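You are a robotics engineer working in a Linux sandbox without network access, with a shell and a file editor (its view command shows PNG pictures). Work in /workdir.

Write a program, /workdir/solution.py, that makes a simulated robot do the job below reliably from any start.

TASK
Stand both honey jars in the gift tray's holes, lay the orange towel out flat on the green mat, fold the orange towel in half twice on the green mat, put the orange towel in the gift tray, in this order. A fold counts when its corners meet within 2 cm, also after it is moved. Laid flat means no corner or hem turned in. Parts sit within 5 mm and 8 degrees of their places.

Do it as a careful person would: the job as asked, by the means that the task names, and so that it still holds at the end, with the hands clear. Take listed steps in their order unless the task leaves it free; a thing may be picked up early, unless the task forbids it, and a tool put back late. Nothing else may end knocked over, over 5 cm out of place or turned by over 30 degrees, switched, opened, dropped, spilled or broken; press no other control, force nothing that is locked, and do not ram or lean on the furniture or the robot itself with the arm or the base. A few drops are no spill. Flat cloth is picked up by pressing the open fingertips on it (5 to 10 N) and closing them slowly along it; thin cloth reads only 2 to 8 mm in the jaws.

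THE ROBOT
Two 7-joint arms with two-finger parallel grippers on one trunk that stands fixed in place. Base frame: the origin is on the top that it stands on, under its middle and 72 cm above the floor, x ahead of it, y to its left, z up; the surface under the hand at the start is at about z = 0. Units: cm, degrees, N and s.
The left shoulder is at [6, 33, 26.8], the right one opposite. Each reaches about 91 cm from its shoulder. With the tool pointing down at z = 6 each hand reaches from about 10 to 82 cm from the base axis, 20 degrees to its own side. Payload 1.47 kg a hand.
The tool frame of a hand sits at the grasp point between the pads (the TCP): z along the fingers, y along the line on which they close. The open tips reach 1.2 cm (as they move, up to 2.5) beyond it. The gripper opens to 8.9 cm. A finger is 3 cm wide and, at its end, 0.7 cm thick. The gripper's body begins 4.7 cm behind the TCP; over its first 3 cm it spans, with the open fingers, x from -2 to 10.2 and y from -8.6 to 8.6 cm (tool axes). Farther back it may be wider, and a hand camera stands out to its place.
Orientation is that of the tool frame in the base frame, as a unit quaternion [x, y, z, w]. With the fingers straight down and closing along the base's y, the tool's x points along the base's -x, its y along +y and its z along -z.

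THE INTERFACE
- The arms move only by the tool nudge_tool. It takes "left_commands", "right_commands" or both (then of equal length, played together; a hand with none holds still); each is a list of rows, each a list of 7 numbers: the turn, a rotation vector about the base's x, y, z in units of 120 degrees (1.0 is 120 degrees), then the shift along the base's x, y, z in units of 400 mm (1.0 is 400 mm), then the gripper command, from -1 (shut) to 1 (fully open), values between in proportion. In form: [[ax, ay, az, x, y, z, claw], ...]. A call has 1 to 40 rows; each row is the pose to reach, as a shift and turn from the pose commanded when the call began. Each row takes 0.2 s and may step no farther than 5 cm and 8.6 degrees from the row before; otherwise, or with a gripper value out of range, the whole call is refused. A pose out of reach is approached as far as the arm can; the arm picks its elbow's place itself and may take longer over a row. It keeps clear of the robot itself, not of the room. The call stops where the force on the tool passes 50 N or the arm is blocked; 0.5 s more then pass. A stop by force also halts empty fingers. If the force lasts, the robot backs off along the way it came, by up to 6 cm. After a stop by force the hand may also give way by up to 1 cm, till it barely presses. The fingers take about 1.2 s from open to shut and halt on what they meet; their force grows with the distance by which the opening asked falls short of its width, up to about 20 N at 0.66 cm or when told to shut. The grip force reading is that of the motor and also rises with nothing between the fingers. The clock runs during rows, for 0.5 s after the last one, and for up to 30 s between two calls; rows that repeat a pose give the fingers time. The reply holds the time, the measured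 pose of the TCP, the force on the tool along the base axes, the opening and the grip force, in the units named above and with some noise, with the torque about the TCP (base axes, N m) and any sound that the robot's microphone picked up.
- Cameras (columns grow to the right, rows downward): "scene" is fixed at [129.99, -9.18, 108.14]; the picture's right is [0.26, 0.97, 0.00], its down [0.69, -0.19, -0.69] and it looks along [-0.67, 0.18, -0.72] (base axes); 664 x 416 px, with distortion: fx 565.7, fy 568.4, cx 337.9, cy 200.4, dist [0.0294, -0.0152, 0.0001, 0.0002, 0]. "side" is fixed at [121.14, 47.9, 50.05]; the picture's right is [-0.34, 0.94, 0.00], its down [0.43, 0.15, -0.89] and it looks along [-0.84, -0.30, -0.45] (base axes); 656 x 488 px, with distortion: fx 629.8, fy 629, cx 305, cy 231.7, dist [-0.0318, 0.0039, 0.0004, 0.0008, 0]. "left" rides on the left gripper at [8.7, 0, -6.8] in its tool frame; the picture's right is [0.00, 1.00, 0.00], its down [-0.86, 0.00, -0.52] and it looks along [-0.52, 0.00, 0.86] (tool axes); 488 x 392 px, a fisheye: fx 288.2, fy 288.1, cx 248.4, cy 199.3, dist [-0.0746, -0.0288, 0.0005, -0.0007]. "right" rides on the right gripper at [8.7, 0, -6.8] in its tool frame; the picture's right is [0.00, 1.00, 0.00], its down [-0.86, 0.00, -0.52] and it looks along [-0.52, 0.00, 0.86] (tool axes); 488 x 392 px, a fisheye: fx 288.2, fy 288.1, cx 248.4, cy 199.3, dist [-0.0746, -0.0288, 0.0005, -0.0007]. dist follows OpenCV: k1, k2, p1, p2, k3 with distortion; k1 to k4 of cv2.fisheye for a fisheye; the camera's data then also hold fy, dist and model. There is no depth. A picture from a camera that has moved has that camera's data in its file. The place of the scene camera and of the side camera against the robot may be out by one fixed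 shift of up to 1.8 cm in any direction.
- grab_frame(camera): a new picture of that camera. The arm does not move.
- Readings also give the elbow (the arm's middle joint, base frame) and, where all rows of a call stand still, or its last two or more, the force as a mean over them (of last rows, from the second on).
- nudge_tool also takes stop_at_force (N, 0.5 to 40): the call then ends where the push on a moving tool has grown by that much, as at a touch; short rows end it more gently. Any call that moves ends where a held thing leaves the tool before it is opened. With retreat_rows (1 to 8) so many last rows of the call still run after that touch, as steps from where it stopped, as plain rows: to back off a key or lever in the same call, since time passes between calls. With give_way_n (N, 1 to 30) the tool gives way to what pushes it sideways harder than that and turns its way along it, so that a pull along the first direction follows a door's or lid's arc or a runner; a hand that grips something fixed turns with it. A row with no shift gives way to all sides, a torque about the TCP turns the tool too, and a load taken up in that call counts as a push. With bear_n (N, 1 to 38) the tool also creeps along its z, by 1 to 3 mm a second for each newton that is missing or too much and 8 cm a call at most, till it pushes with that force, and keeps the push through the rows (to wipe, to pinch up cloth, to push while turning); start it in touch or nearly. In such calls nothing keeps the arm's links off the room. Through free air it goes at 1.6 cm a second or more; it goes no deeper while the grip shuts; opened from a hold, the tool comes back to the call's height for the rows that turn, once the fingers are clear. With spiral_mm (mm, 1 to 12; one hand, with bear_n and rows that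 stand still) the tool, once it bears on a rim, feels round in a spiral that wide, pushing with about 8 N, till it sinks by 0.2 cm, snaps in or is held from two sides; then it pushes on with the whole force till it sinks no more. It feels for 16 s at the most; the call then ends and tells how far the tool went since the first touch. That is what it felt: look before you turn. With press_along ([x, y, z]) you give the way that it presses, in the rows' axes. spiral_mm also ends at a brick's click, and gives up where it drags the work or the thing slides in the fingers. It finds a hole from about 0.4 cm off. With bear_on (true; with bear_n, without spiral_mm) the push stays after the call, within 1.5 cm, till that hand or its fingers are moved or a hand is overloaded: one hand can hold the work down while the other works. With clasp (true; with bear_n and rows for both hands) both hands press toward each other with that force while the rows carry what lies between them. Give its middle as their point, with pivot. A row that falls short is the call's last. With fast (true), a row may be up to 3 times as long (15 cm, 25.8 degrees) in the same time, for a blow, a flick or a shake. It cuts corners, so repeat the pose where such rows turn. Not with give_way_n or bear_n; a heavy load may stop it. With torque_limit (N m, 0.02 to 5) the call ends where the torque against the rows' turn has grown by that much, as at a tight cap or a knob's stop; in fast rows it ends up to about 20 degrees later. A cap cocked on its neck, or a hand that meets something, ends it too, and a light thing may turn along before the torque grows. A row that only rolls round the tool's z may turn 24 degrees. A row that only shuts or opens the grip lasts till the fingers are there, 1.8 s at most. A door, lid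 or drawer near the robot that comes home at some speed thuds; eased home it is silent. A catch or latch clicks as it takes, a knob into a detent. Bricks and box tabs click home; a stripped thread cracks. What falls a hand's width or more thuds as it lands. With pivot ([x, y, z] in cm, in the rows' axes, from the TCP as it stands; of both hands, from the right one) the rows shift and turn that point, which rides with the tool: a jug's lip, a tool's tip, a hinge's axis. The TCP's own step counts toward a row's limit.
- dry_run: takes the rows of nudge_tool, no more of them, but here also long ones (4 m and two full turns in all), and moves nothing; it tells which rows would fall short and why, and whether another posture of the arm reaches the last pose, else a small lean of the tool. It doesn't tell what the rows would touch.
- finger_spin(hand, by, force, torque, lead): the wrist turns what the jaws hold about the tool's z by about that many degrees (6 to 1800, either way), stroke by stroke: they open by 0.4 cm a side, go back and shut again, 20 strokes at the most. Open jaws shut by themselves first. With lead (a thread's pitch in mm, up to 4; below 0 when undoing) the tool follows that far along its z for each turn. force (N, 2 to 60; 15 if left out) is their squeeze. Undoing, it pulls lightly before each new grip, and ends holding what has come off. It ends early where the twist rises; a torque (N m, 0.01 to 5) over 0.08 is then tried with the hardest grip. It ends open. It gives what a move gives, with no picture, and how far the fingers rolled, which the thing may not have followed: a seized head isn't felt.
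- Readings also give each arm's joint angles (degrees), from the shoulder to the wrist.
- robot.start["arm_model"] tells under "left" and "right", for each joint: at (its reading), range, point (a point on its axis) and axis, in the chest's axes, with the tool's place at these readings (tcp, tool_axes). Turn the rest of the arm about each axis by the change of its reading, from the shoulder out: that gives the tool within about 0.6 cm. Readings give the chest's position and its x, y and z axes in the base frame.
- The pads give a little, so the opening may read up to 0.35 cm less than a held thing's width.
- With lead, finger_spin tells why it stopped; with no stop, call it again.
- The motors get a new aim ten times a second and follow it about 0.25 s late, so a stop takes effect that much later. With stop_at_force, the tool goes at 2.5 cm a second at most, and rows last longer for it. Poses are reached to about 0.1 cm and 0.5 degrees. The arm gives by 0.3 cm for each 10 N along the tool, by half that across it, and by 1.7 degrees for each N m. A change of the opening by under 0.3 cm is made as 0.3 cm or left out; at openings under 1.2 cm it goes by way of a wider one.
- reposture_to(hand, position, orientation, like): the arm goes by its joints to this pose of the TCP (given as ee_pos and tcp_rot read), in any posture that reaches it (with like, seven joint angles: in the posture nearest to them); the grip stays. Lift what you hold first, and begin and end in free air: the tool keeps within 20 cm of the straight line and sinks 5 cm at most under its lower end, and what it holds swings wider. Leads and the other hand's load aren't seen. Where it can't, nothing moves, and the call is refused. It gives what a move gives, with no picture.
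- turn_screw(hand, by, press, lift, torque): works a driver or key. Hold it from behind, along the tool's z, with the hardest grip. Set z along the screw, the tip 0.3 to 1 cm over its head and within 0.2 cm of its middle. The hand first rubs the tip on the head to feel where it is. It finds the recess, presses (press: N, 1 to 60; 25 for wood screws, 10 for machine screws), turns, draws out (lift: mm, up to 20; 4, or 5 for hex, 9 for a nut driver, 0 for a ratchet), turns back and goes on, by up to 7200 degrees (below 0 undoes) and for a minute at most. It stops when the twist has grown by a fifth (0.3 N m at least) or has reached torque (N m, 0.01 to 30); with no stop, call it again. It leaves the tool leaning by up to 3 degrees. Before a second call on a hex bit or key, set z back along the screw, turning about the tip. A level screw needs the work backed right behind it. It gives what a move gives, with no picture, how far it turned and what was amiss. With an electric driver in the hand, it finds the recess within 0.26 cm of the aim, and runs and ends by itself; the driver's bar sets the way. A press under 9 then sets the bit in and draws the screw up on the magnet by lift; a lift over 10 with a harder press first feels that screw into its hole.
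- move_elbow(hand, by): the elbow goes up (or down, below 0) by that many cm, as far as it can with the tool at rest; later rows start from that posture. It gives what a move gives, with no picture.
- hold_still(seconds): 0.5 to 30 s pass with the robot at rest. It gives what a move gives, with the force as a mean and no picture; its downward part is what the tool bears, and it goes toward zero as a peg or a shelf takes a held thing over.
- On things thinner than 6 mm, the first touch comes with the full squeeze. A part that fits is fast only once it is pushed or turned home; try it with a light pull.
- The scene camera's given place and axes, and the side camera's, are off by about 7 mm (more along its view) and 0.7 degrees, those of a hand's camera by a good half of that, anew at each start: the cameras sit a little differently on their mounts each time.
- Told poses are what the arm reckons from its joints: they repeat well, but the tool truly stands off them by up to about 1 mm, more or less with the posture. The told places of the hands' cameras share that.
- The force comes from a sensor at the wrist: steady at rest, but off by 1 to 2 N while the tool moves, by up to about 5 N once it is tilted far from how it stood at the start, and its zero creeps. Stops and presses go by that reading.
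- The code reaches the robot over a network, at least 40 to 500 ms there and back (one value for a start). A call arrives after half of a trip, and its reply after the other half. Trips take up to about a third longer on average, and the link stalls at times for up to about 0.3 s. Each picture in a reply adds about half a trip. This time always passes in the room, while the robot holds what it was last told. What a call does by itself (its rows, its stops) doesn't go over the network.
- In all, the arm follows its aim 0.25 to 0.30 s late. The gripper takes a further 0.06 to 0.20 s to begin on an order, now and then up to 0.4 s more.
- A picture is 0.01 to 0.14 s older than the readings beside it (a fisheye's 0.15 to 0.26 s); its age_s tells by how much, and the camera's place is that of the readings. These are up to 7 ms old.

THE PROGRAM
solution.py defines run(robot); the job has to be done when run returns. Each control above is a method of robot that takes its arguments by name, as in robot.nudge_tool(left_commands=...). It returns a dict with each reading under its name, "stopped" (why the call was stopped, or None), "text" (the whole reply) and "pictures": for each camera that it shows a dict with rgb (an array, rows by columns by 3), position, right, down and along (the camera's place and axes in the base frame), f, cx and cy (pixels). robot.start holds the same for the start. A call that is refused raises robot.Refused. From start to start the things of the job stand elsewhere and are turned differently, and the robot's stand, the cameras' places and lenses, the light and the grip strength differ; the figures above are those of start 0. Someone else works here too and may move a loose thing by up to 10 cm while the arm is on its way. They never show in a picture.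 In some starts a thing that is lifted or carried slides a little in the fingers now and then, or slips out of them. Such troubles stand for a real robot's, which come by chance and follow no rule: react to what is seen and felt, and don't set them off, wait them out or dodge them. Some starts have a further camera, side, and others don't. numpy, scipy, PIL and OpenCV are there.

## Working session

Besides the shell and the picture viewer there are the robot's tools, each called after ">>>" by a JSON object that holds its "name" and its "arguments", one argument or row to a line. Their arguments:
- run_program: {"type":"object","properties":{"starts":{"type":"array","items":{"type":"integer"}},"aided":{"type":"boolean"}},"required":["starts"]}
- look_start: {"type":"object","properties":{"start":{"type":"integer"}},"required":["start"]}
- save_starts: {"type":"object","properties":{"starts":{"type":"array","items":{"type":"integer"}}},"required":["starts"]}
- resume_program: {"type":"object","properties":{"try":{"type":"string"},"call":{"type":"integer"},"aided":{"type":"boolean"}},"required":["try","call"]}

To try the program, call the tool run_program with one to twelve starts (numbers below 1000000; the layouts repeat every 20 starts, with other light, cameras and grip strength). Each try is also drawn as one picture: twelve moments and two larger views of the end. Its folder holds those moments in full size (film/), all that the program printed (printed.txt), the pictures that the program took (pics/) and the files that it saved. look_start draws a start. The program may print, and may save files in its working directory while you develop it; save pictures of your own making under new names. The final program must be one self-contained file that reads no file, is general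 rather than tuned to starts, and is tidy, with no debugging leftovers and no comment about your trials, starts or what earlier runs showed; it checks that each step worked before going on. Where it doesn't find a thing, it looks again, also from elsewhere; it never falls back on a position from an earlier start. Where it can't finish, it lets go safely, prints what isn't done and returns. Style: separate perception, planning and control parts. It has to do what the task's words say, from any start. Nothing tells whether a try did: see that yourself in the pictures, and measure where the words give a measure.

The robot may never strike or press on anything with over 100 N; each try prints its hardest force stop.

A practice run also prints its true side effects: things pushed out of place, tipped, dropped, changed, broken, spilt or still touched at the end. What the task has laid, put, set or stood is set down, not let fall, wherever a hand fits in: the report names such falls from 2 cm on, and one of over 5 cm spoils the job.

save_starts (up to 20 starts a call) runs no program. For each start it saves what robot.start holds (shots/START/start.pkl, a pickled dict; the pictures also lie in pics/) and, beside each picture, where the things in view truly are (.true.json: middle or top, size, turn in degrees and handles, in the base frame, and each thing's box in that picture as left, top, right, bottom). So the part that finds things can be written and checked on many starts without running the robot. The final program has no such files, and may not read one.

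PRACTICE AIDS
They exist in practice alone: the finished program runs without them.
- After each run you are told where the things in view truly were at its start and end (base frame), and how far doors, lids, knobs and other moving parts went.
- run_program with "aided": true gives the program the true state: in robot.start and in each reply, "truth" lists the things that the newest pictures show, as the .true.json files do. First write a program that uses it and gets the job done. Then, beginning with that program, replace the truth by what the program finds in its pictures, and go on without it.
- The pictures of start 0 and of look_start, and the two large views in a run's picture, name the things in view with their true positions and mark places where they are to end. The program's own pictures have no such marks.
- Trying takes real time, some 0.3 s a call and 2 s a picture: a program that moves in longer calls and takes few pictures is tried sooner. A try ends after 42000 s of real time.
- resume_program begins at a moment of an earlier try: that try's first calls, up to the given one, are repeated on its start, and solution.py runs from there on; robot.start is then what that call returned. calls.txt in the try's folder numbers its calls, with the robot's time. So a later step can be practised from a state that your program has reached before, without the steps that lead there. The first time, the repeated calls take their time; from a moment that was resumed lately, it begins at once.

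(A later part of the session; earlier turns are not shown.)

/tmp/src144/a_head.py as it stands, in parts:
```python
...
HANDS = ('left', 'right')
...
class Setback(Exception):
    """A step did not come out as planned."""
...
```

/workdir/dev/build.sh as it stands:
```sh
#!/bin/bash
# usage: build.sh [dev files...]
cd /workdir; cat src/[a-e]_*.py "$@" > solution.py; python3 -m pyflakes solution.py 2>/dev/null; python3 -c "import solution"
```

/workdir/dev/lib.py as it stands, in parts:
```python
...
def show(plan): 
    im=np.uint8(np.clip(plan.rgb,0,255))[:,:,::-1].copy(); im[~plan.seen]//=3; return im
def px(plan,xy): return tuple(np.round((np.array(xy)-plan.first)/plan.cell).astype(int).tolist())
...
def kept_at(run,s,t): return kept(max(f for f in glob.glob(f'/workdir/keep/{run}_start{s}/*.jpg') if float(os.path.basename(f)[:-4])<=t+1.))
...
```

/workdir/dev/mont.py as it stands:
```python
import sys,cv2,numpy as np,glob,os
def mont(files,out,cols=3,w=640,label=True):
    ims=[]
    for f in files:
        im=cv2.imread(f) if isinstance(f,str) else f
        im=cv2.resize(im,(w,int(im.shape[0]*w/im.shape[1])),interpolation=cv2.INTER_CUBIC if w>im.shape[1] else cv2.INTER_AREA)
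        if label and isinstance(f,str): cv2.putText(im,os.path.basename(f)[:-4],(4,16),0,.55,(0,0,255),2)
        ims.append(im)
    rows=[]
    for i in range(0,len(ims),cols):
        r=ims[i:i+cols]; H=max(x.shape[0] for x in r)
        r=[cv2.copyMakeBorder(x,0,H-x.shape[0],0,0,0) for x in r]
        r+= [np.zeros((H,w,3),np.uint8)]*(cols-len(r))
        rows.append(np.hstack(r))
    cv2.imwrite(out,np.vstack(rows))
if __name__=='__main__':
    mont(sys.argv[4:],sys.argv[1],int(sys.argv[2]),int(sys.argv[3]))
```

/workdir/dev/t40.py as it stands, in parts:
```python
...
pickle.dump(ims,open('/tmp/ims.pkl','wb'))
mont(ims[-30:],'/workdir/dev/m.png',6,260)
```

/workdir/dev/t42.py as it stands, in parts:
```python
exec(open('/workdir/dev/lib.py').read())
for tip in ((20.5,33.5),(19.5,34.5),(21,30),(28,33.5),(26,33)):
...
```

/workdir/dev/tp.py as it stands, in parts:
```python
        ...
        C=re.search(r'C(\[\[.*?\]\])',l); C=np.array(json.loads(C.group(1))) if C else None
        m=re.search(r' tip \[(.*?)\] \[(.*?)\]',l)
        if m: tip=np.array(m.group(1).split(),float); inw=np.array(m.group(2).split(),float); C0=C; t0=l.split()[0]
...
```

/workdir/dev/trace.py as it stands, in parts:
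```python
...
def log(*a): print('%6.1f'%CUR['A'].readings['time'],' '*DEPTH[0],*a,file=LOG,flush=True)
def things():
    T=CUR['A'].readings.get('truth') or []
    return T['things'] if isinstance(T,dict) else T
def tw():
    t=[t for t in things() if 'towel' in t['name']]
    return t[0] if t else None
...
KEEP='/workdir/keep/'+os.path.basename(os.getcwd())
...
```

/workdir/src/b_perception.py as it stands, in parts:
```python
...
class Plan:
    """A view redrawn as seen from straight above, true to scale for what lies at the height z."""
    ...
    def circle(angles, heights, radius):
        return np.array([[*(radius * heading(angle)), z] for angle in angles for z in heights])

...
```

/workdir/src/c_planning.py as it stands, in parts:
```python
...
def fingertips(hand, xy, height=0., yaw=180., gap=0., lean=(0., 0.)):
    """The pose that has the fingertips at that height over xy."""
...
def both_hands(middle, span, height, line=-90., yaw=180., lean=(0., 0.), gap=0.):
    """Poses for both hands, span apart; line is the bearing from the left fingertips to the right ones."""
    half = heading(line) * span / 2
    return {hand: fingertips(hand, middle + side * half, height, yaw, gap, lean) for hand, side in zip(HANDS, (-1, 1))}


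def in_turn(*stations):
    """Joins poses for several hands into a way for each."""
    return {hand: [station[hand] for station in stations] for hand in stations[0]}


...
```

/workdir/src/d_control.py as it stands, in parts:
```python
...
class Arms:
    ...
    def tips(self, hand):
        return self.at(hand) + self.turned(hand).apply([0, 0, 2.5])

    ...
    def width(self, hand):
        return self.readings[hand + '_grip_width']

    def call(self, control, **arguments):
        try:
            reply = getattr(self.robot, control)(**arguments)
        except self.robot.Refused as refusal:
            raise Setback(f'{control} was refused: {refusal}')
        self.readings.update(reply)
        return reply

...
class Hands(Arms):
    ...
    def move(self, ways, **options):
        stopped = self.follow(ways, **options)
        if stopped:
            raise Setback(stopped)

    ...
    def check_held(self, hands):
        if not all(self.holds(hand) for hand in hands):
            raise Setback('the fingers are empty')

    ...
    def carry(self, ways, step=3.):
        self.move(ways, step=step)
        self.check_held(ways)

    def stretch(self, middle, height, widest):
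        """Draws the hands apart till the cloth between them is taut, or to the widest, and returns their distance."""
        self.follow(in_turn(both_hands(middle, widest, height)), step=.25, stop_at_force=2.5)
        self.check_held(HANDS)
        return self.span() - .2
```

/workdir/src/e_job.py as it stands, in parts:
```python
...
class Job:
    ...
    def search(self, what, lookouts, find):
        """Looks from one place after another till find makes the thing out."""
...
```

```bash
cd /workdir; cat dev/y6.py | head -30; cat dev/q.py | head -20
```

```text
# ---- resume harness: each queue entry is a python snippet
def say(*a): log('>',*a)
def restore(name):
    import glob
    d=pickle.load(open(sorted(glob.glob(f'/workdir/keep/{name}/*.pkl'))[-1],'rb'))
    J.mounts,J.mat,J.tray,J.brink=d['mounts'],Rectangle(**d['mat']),Rectangle(**d['tray']),d['brink']
def _run(robot):
    Q=json.load(open('/workdir/dev/queue.json')); P=Q.pop(0); json.dump(Q,open('/workdir/dev/queue.json','w'))
    J=globals()['J']=Job(robot); H=globals()['H']=J.hands; H.call('hold_still',seconds=.5)
    try: exec(P,globals())
    except Setback as e: say('!!',e)
def TC(): return np.array(tw()['own_corners'])
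def show(tag):
    C=TC(); say(tag,'spread %.1f'%max(np.linalg.norm(a-b) for a in C for b in C),'at',C[3,:2],str(np.round(C-[*C[3,:2],0],1).tolist()).replace(' ',''),'w %.2f %.2f'%(H.width('left'),H.width('right')))


def crop(cam,at,half):
    r=H.call('grab_frame',camera=cam)['pictures'][cam]; P=np.array(at,float)-r['position']; d=P@r['along']
    u=int(r['cx']+r['f']*(P@r['right'])/d); v=int(r['cy']+r['f']*(P@r['down'])/d); w=int(2*half*r['f']/d)
    return cv2.resize(cv2.getRectSubPix(r['rgb'][:,:,::-1].copy(),(w,w*3//4),(u,v)),(400,300),interpolation=cv2.INTER_CUBIC)
def see(tag,at=None,half=17.,cams=('scene','side')):
    at=[*(H.tips('left')[:2]-[0,5]),3.] if at is None else at; show(tag)
    ims=[]
    for c in cams:
        try: ims.append(crop(c,at,half))
        except Setback: pass
    im=np.vstack(ims); cv2.putText(im,tag,(4,18),0,.6,(0,0,255),2); cv2.imwrite('%s/see_%06.1f.png'%(KEEP,H.readings['time']),im)
def begin(run='117'):
    global P,CP
import sys,json; json.dump(sys.argv[1:],open('/workdir/dev/queue.json','w'))
```

```bash
cd /workdir; cat > dev/t45.py <<'E'
exec(open('/workdir/dev/lib.py').read())
import re
ims=[]
for a in sys.argv[3:]:
    r,s,c=a.split(':'); cyc=0; st=None
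    for l in open(f'/workdir/runs/{r}_start{s}/log.txt'):
        w=l.split()
        if len(w)<2: continue
        if w[1]=='note': cyc+=1
        if cyc==int(c) and w[1]=='stripes': st=w[2]; t0=float(w[0])
        if st and w[1]=='tip':
            d=kept_at(r,s,float(w[0])); tip=np.array(re.search(r'tip \[(.*?)\]',l).group(1).split(),float)
            p=Plan(d['view'],d['C'][:,:2].mean(0),25,0.5,.1); im=show(p)
            for q in d['C']: cv2.circle(im,px(p,q[:2]),5,(255,0,0),-1)
            cv2.circle(im,px(p,tip),9,(0,0,255),2)
            cv2.putText(im,a+' '+st,(4,24),0,.9,(0,0,255),2); ims.append(im); break
mont(ims,'/workdir/dev/m.png',int(sys.argv[1]),int(sys.argv[2]))
E
python3 dev/t45.py 4 370 144:246:0 146:280:0 144:257:0 144:257:4 146:316:0 146:317:0 146:287:1 141:237:0 141:206:3 146:296:0 146:299:0 146:307:0 144:241:0 144:242:0 144:256:0 145:263:0
```

```text
(no output)
```

View /workdir/dev/m.png

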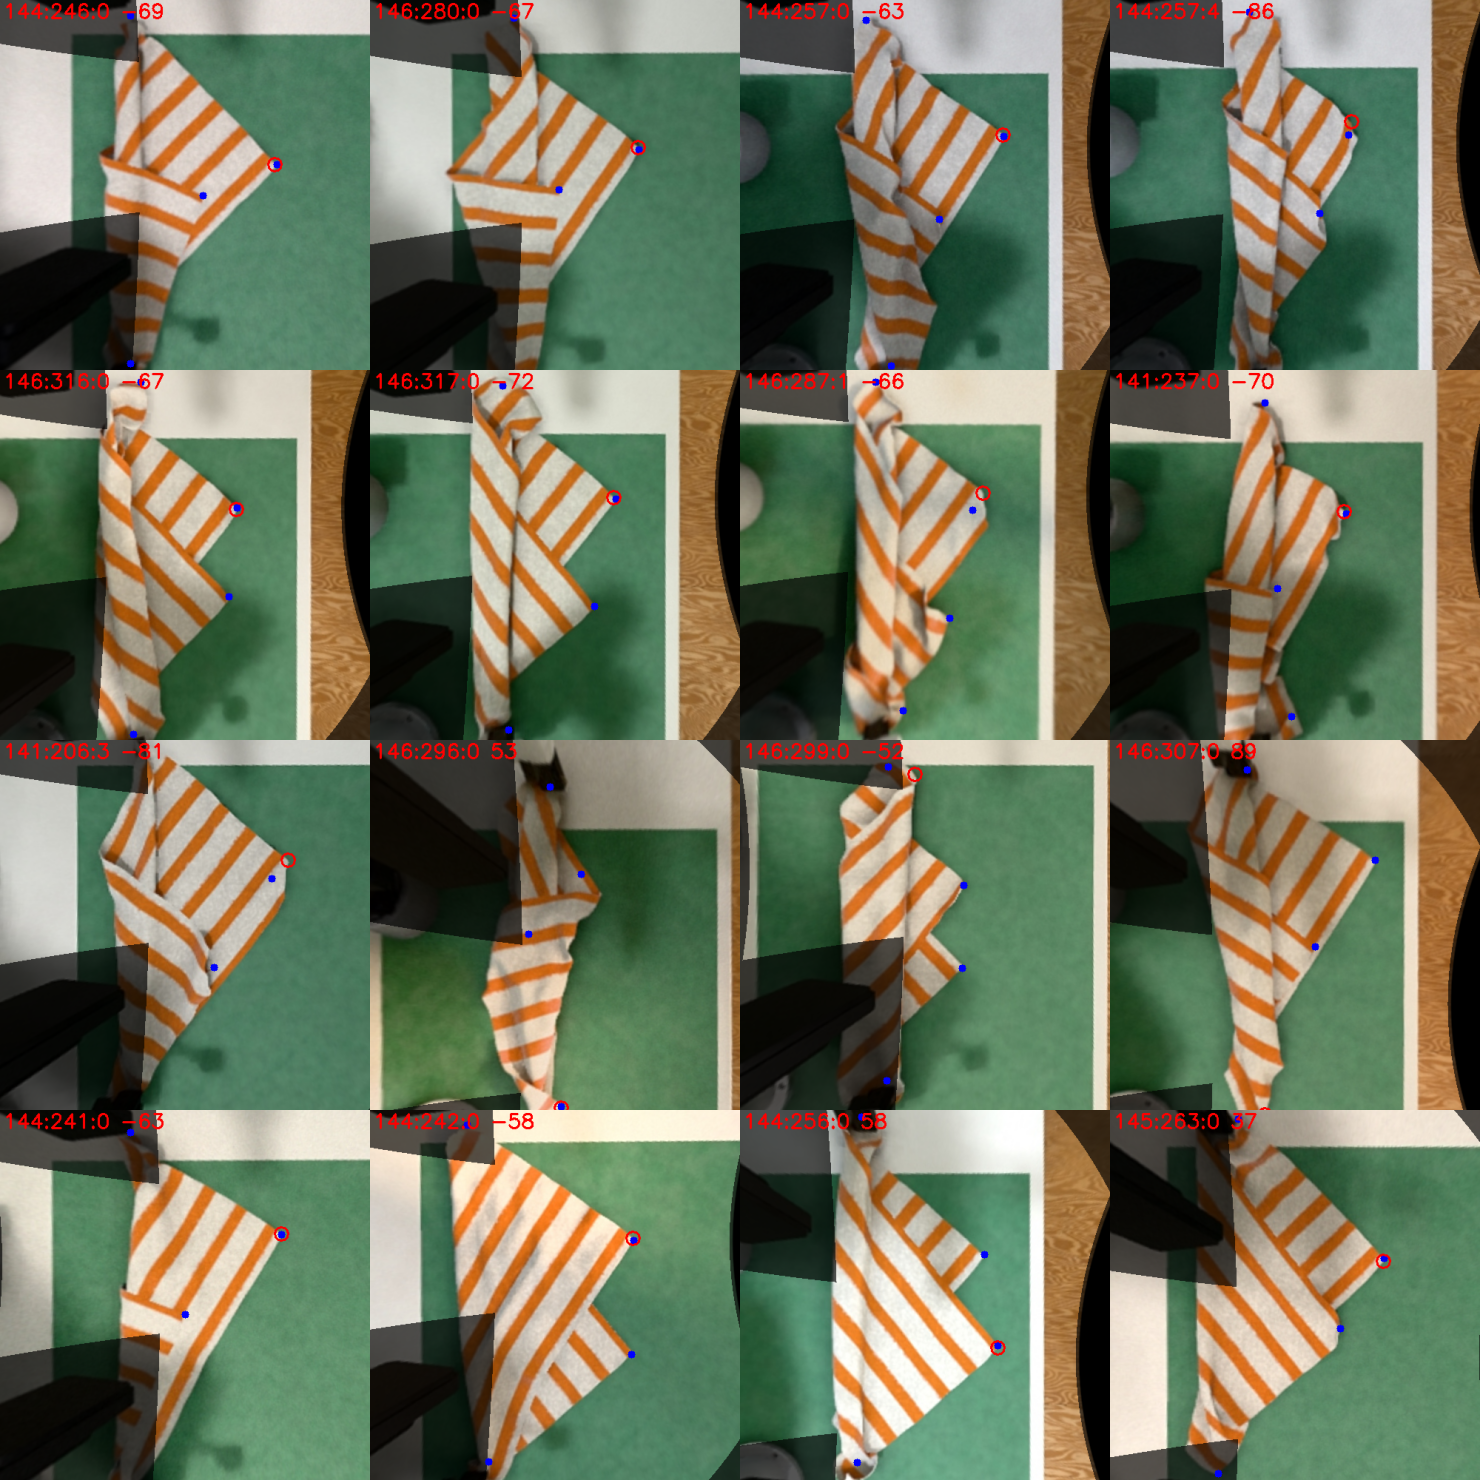

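```bash
cd /workdir; cat > dev/t46.py <<'E'
import sys,re,glob,json,numpy as np
rows=[]
for f in sorted(sum((glob.glob(f'/workdir/runs/{r}_start*/log.txt') for r in sys.argv[1:]),[])):
    s=f.split('/')[3].replace('start',''); L=open(f).read().split('\n'); cyc=0; out=''; last=None
    DD=[json.loads(l) for l in open(f.replace('log.txt','data.jsonl'))]
    for i,l in enumerate(L):
        w=l.split()
        if len(w)<2: continue
        if w[1]=='note': cyc+=1; out=''
        if w[1]=='stretch':
            if out: out+=' H%.0f'%float(w[2])
            last=(float(w[0]),float(w[2]))
        if w[1]=='stripes':
            cs=[d for d in DD if d['tag']=='carry' and last[0]<d['t']<float(w[0])+4 and d['C']]
            out='D%.0f'%last[1]
            for d in (cs[0],cs[1],cs[-1]):
                C=np.array(d['C']); H=np.array([d['tips']['left'],d['tips']['right']]); k=np.linalg.norm(np.array(cs[0]['C'])-cs[0]['tips']['left'],axis=1).argmin(); m=H.mean(0)
                out+=' | '+' '.join('(%3.0f%4.0f%4.0f)'%tuple(C[j]-m) if d is cs[0] else '(%3.0f%4.0f)'%tuple(C[j]-m)[:2] for j in (k^1,k^3))
            out+=' s%3s'%w[2]
        if out and (w[1] in('smooth_corners','spread') or w[1]=='!!' and w[2]!='gather'):
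            r=('FLAT' if ' False ' not in l else 'NF') if w[1]!='!!' else ' '.join(w[3:]).split(' l[')[0][-8:].replace('lie flat','NF')
            rows.append((r,cyc,out,s)); out=''
for r,c,out,s in sorted(rows): print(r[:4].ljust(4),out,s[4:],c)
E
python3 dev/t46.py 144 145 146
```

```text
FLAT D40 | ( -4  15 -13) ( -0 -11 -24) | (  6  14) ( 22 -12) | (  5  14) ( 21 -11) s-79 H40 283 0
FLAT D46 | ( -3   8 -22) ( -1  -7 -21) | ( 18   7) ( 19  -7) | ( 18   7) ( 18  -7) s-59 H34 271 0
FLAT D47 | (  1  -2  -7) (  5 -12 -21) | (  6  -2) ( 22 -10) | (  6  -2) ( 21 -11) s-60 H40 253 0
FLAT D47 | (  2   7 -20) ( -2  -7 -25) | ( 20   6) ( 23  -5) | ( 19   6) ( 22  -5) s 30 H36 281 0
FLAT D47 | (  2  -2  -6) (  3 -14 -18) | (  6  -1) ( 19 -11) | (  5  -1) ( 18 -12) s-63 H40 241 0
FLAT D47 | (  2  -2  -6) (  5 -13 -16) | (  6  -1) ( 18 -12) | (  5  -1) ( 17 -13) s-70 H40 262 0
FLAT D47 | (  2  -3  -4) (  2 -13 -19) | (  3  -2) ( 20 -11) | (  3  -2) ( 19 -11) s-66 H40 252 0
FLAT D47 | (  3  -2  -8) (  3 -12 -22) | (  4  -2) ( 17 -11) | (  4  -2) ( 17 -11) s-72 H40 267 0
FLAT D47 | (  4   1 -16) ( -2  -9 -23) | ( 18   2) ( 21  -8) | ( 17   2) ( 20  -8) s 85 H35 260 0
FLAT D47 | (  4   7 -22) ( -3  -7 -25) | ( 18   6) ( 16  -6) | ( 18   6) ( 16  -6) s 58 H35 256 0
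FLAT D47 | ( -0   7 -23) (  3  -8 -21) | ( 21   6) ( 21  -9) | ( 21   7) ( 21  -9) s-58 H36 242 0
FLAT D47 | ( -1   8 -22) ( -1  -8 -24) | ( 19   7) ( 21  -8) | ( 18   8) ( 20  -8) s-59 H36 250 0
FLAT D47 | ( -1   8 -24) (  3 -10 -18) | ( 22   8) ( 21  -9) | ( 21   8) ( 20  -9) s-63 H36 244 0
FLAT D47 | ( -1   9 -23) (  5 -12 -20) | ( 13   9) ( 16 -11) | ( 13   9) ( 15 -10) s-75 H40 247 0
FLAT D47 | ( -1  10 -22) (  2 -12 -22) | ( 13  10) ( 16 -11) | ( 13  10) ( 16 -11) s-74 H40 297 0
FLAT D47 | ( -2   6 -24) (  1  -9 -23) | ( 20   5) ( 20 -10) | ( 19   5) ( 20 -10) s-61 H38 279 0
FLAT D47 | ( -2  10 -24) (  3 -11 -23) | ( 14  10) ( 17 -11) | ( 14  10) ( 17 -11) s-64 H38 276 0
FLAT D47 | ( -3   9 -21) ( -0  -6 -22) | ( 16   9) ( 19  -7) | ( 16   9) ( 19  -7) s-57 H37 249 0
FLAT D47 | ( -4   9 -23) (  2 -13 -20) | ( 18   9) ( 21 -12) | ( 18   9) ( 20 -12) s-66 H40 248 0
FLAT D47 | ( -4  11 -23) (  3 -10 -22) | (  9  10) ( 16 -10) | (  9  10) ( 16 -10) s-69 H37 287 0
FLAT D44 | ( -4   9 -19) (  3  -6 -21) | ( 13   9) ( 22  -5) | ( 12   9) ( 23  -7) s-62 H34 291 1
FLAT D45 | (  1   6 -25) ( -5  -5 -18) | ( 23   7) ( 11  -5) | ( 23   8) ( 11  -5) s 43 H35 289 1
FLAT D45 | (  4  -0  -4) (  1  -8 -19) | (  6  -0) ( 19  -6) | (  5  -0) ( 17  -6) s-65 H35 246 1
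FLAT D47 | (  2   7 -22) ( -1 -10 -21) | ( 25   8) ( 17 -10) | ( 24   8) ( 16 -10) s 42 H38 263 1
FLAT D47 | (  2   7 -25) ( -5 -11 -19) | ( 19   7) (  7 -10) | ( 21   6) (  7 -10) s 79 H38 316 1
FLAT D47 | (  5   9 -20) ( -5 -12 -18) | ( 23   7) ( 12 -12) | ( 22   8) ( 12 -12) s 56 H38 281 1
FLAT D47 | (  5   9 -21) ( -4  -8 -22) | ( 24   9) ( 17  -8) | ( 23   9) ( 16  -8) s 42 H35 253 1
FLAT D47 | ( -1   9 -21) (  3 -15 -12) | ( 16   9) ( 11 -14) | ( 16  10) ( 11 -14) s-75 H40 269 1
FLAT D47 | ( -3   7 -21) ( -4 -10 -22) | ( 19  11) ( 19  -9) | ( 18  11) ( 18  -9) s 64 H35 261 1
FLAT D44 | ( -4   8 -20) (  2 -10 -20) | ( 14   9) ( 19  -9) | ( 14  10) ( 19  -9) s-65 H35 262 2
FLAT D45 | ( -1   8 -21) ( -0  -7 -20) | ( 18   9) ( 16  -8) | ( 17   9) ( 15  -8) s-66 H33 248 2
FLAT D47 | ( -2   7 -20) ( -2  -9 -24) | ( 10   8) ( 15 -10) | ( 10   8) ( 15 -10) s-78 H39 296 2
FLAT D47 | ( -8   8 -21) (  4 -10 -22) | (  5   8) ( 22  -9) | (  5   8) ( 23  -9) s-58 H36 307 2
FLAT D47 | ( -4   0 -13) ( -3 -11 -22) | (  7   0) ( 17 -11) | (  7  -0) ( 16 -11) s-42 H38 248 3
FLAT D47 | ( -7   9 -20) (  6  -8 -21) | (  4  10) ( 23  -8) | (  3  10) ( 23  -8) s-62 H35 257 3
NF   D47 | (  3  -4  -4) ( -5  -9 -22) | (  3  -4) ( 10  -9) | (  3  -4) ( 10  -9) s-65 H36 277 0
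NF   D44 | ( -6   9 -17) (  2 -12 -20) | (  2  10) ( 13 -12) | (  2  10) ( 13 -12) s-58 H37 317 1
NF   D47 | (  4   9 -22) ( -7 -10 -20) | ( 19  10) (  1 -10) | ( 19  11) (  2 -10) s 62 H39 276 1
NF   D44 | (  3   9 -23) ( -8 -11 -16) | ( 23   7) (  6 -11) | ( 22   8) (  6 -10) s 52 H38 242 2
NF   D47 | (  5   7 -23) ( -6  -9 -19) | ( 23   8) ( 11  -9) | ( 23   8) ( 11  -9) s 47 H36 269 2
NF   D47 | ( -4   9 -20) (  3  -8 -21) | (  6   9) ( 14  -8) | (  6   9) ( 14  -8) s-59 H35 257 2
NF   D41 | ( -3   5 -20) (  4 -11 -22) | ( 15   5) ( 25  -9) | ( 14   5) ( 25 -10) s-62 H37 242 5
NF   D42 | (  8  11 -18) ( -1 -10 -17) | ( 20  11) ( 13  -9) | ( 19  11) ( 12 -10) s 58 H36 253 5
houl D42 | ( -0   1 -13) ( -2 -12 -15) | (  3   2) (  5 -11) | (  3   2) (  5 -11) s-72 H41 296 1
houl D46 | (  3  10 -16) (  1 -10 -22) | ( 10   9) ( 13  -7) | ( 10   9) ( 13  -7) s-66 H38 287 1
houl D40 | ( -1  18 -15) ( -3 -17 -12) | (  4  19) ( -0 -16) | (  4  19) ( -1 -16) s 87 H36 257 5
long D45 | ( -5   5 -18) ( -6  -6 -19) | ( 10   5) ( 11  -6) | ( 10   5) ( 11  -6) s-52 H42 299 0
long D46 | ( -4  -3 -10) ( -3 -10 -16) | ( -4  -2) (  4 -10) | ( -4  -2) (  4 -10) s 53 H42 296 0
long D47 | (  2   5 -20) ( -0  -7 -25) | ( 17   4) ( 23  -6) | ( 16   4) ( 21  -6) s 37 H28 263 0
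long D47 | (  4  -0 -15) (  1 -12 -25) | ( 10  -0) ( 18 -12) | ( 10  -0) ( 18 -12) s 89 H42 307 0
long D42 | (  3   6 -17) ( -1  -8 -25) | ( 14   5) ( 15  -7) | ( 15   5) ( 15  -7) s 46 H30 257 1
long D47 | ( -3  -3 -10) ( -1  -8 -20) | (  3  -2) ( 16  -8) | (  3  -2) ( 15  -9) s  3 H24 253 2
of s D43 | ( -8  12 -14) ( -1  -8 -20) | (  4  10) ( 13  -6) | (  3  10) ( 12  -6) s-65 H34 291 0
of s D43 | (  6   8 -23) ( -4  -6 -19) | ( 26   8) ( 12  -5) | ( 26   8) ( 12  -5) s 44 H35 280 1
of s D46 | (  5   4 -12) (  4  -9 -19) | (  8   4) ( 13  -9) | (  8   4) ( 13  -9) s-76 H36 307 1
of s D43 | (  7   6 -20) ( -6  -7 -21) | ( 23   7) ( 13  -7) | ( 23   7) ( 13  -7) s 36 H32 280 2
open D45 | ( -4  10 -19) ( -0  -7 -23) | ( 11  11) ( 20  -5) | ( 11  11) ( 20  -6) s-62 H35 289 0
open D46 | (  2   5 -19) (  3 -10 -21) | ( 12   5) ( 15  -9) | ( 12   5) ( 15  -9) s-72 H38 317 0
open D47 | (  2   2 -15) (  2 -10 -23) | (  7   2) ( 16  -9) | (  7   2) ( 16  -9) s-63 H38 257 0
open D47 | (  3   4 -20) ( -1  -8 -24) | ( 13   4) ( 14  -8) | ( 13   4) ( 14  -8) s-67 H38 316 0
open D47 | (  3  -1 -11) (  1  -6 -22) | ( 11   0) ( 21  -4) | ( 10  -0) ( 20  -4) s-69 H33 246 0
open D47 | (  5  -3  -5) ( -3  -9 -22) | (  7  -3) ( 18  -8) | (  7  -3) ( 18  -9) s-67 H34 280 0
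open D47 | (  4   2 -14) ( -0  -9 -21) | (  9   2) ( 13  -8) | (  9   2) ( 13  -8) s-86 H36 257 4
re e D46 | (  5   9 -22) ( -2  -6 -19) | ( 24   9) ( 14  -6) | ( 24   9) ( 14  -7) s 52 253 3
re e D41 | (  6   8 -24) ( -4  -7 -16) | ( 25   6) (  7  -7) | ( 25   7) (  6  -7) s 48 H37 253 4
```

```bash
cd /workdir; cat > dev/x6.py <<'E'

def recover(s,**k): raise Setback('dev limit')
Job.recover=recover
def scene(tag):
    H=CUR['A']; r=H.call('grab_frame',camera='scene')['pictures']['scene']; n='%s/scene_%s'%(KEEP,tag)
    cv2.imwrite(n+'.png',r['rgb'][:,:,::-1]); pickle.dump(dict(cam={k:v for k,v in r.items() if k!='rgb'},tips={h:H.tips(h) for h in HANDS},mat=vars(CUR['J'].mat),truth=things()),open(n+'.pk','wb'))
def state(tag):
    H=CUR['A']; H.call('hold_still',seconds=1.5); C=np.array(tw()['own_corners']); k=np.linalg.norm(C-H.tips('left'),axis=1).argmin(); m=(H.tips('left')+H.tips('right'))/2
    log('STATE',tag,*['(%.0f,%.0f,%.0f)'%tuple(C[j]-m) for j in (k^1,k^3)],'%.2f/%.2f'%(H.width('left'),H.width('right')))
_td=Job.take_diagonal
def td(J,m):
    s=_td(J,m); H=J.hands; state('D%.0f'%s); scene('a')
    st=lambda dx=0.,dz=0.,ds=0.: both_hands(m+[dx,0.],s-4.+ds,36.+dz)
    R=dict(X=[st(x) for x in (7,7,-7,-7)*3],V=[st(dz=z) for z in (7,-7)*5],S=[st(dz=z,ds=d) for z,d in ((-5,-18),(-5,-18),(5,0),(5,0))*3])
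    H.carry(in_turn(st()))
    for name in ('XVS','VSX','SXV')[S%3]:
        H.move(in_turn(*R[name],st(),st(),st()),step=14.9,turn=25.,fast=True); H.check_held(HANDS); state(name)
    tilt={'left':fingertips('left',m+[-4,11],10.),'right':fingertips('right',m+[-4,-11],10.+np.sqrt((s-5)**2-22**2))}
    H.carry(in_turn(tilt,tilt,tilt,tilt,st())); state('T')
    s=H.stretch(m,30.,47.); state('D%.0f'%s); scene('b')
    return s
Job.take_diagonal=td
_sb2=stripe_bearing
def stripe_bearing(*a): scene('c'); return _sb2(*a)
def lo(J,span): scene('d'); raise Setback('dev limit')
Job.lay_out=lo
E
dev/build.sh dev/trace.py dev/x6.py
```

```text
(no output)
```

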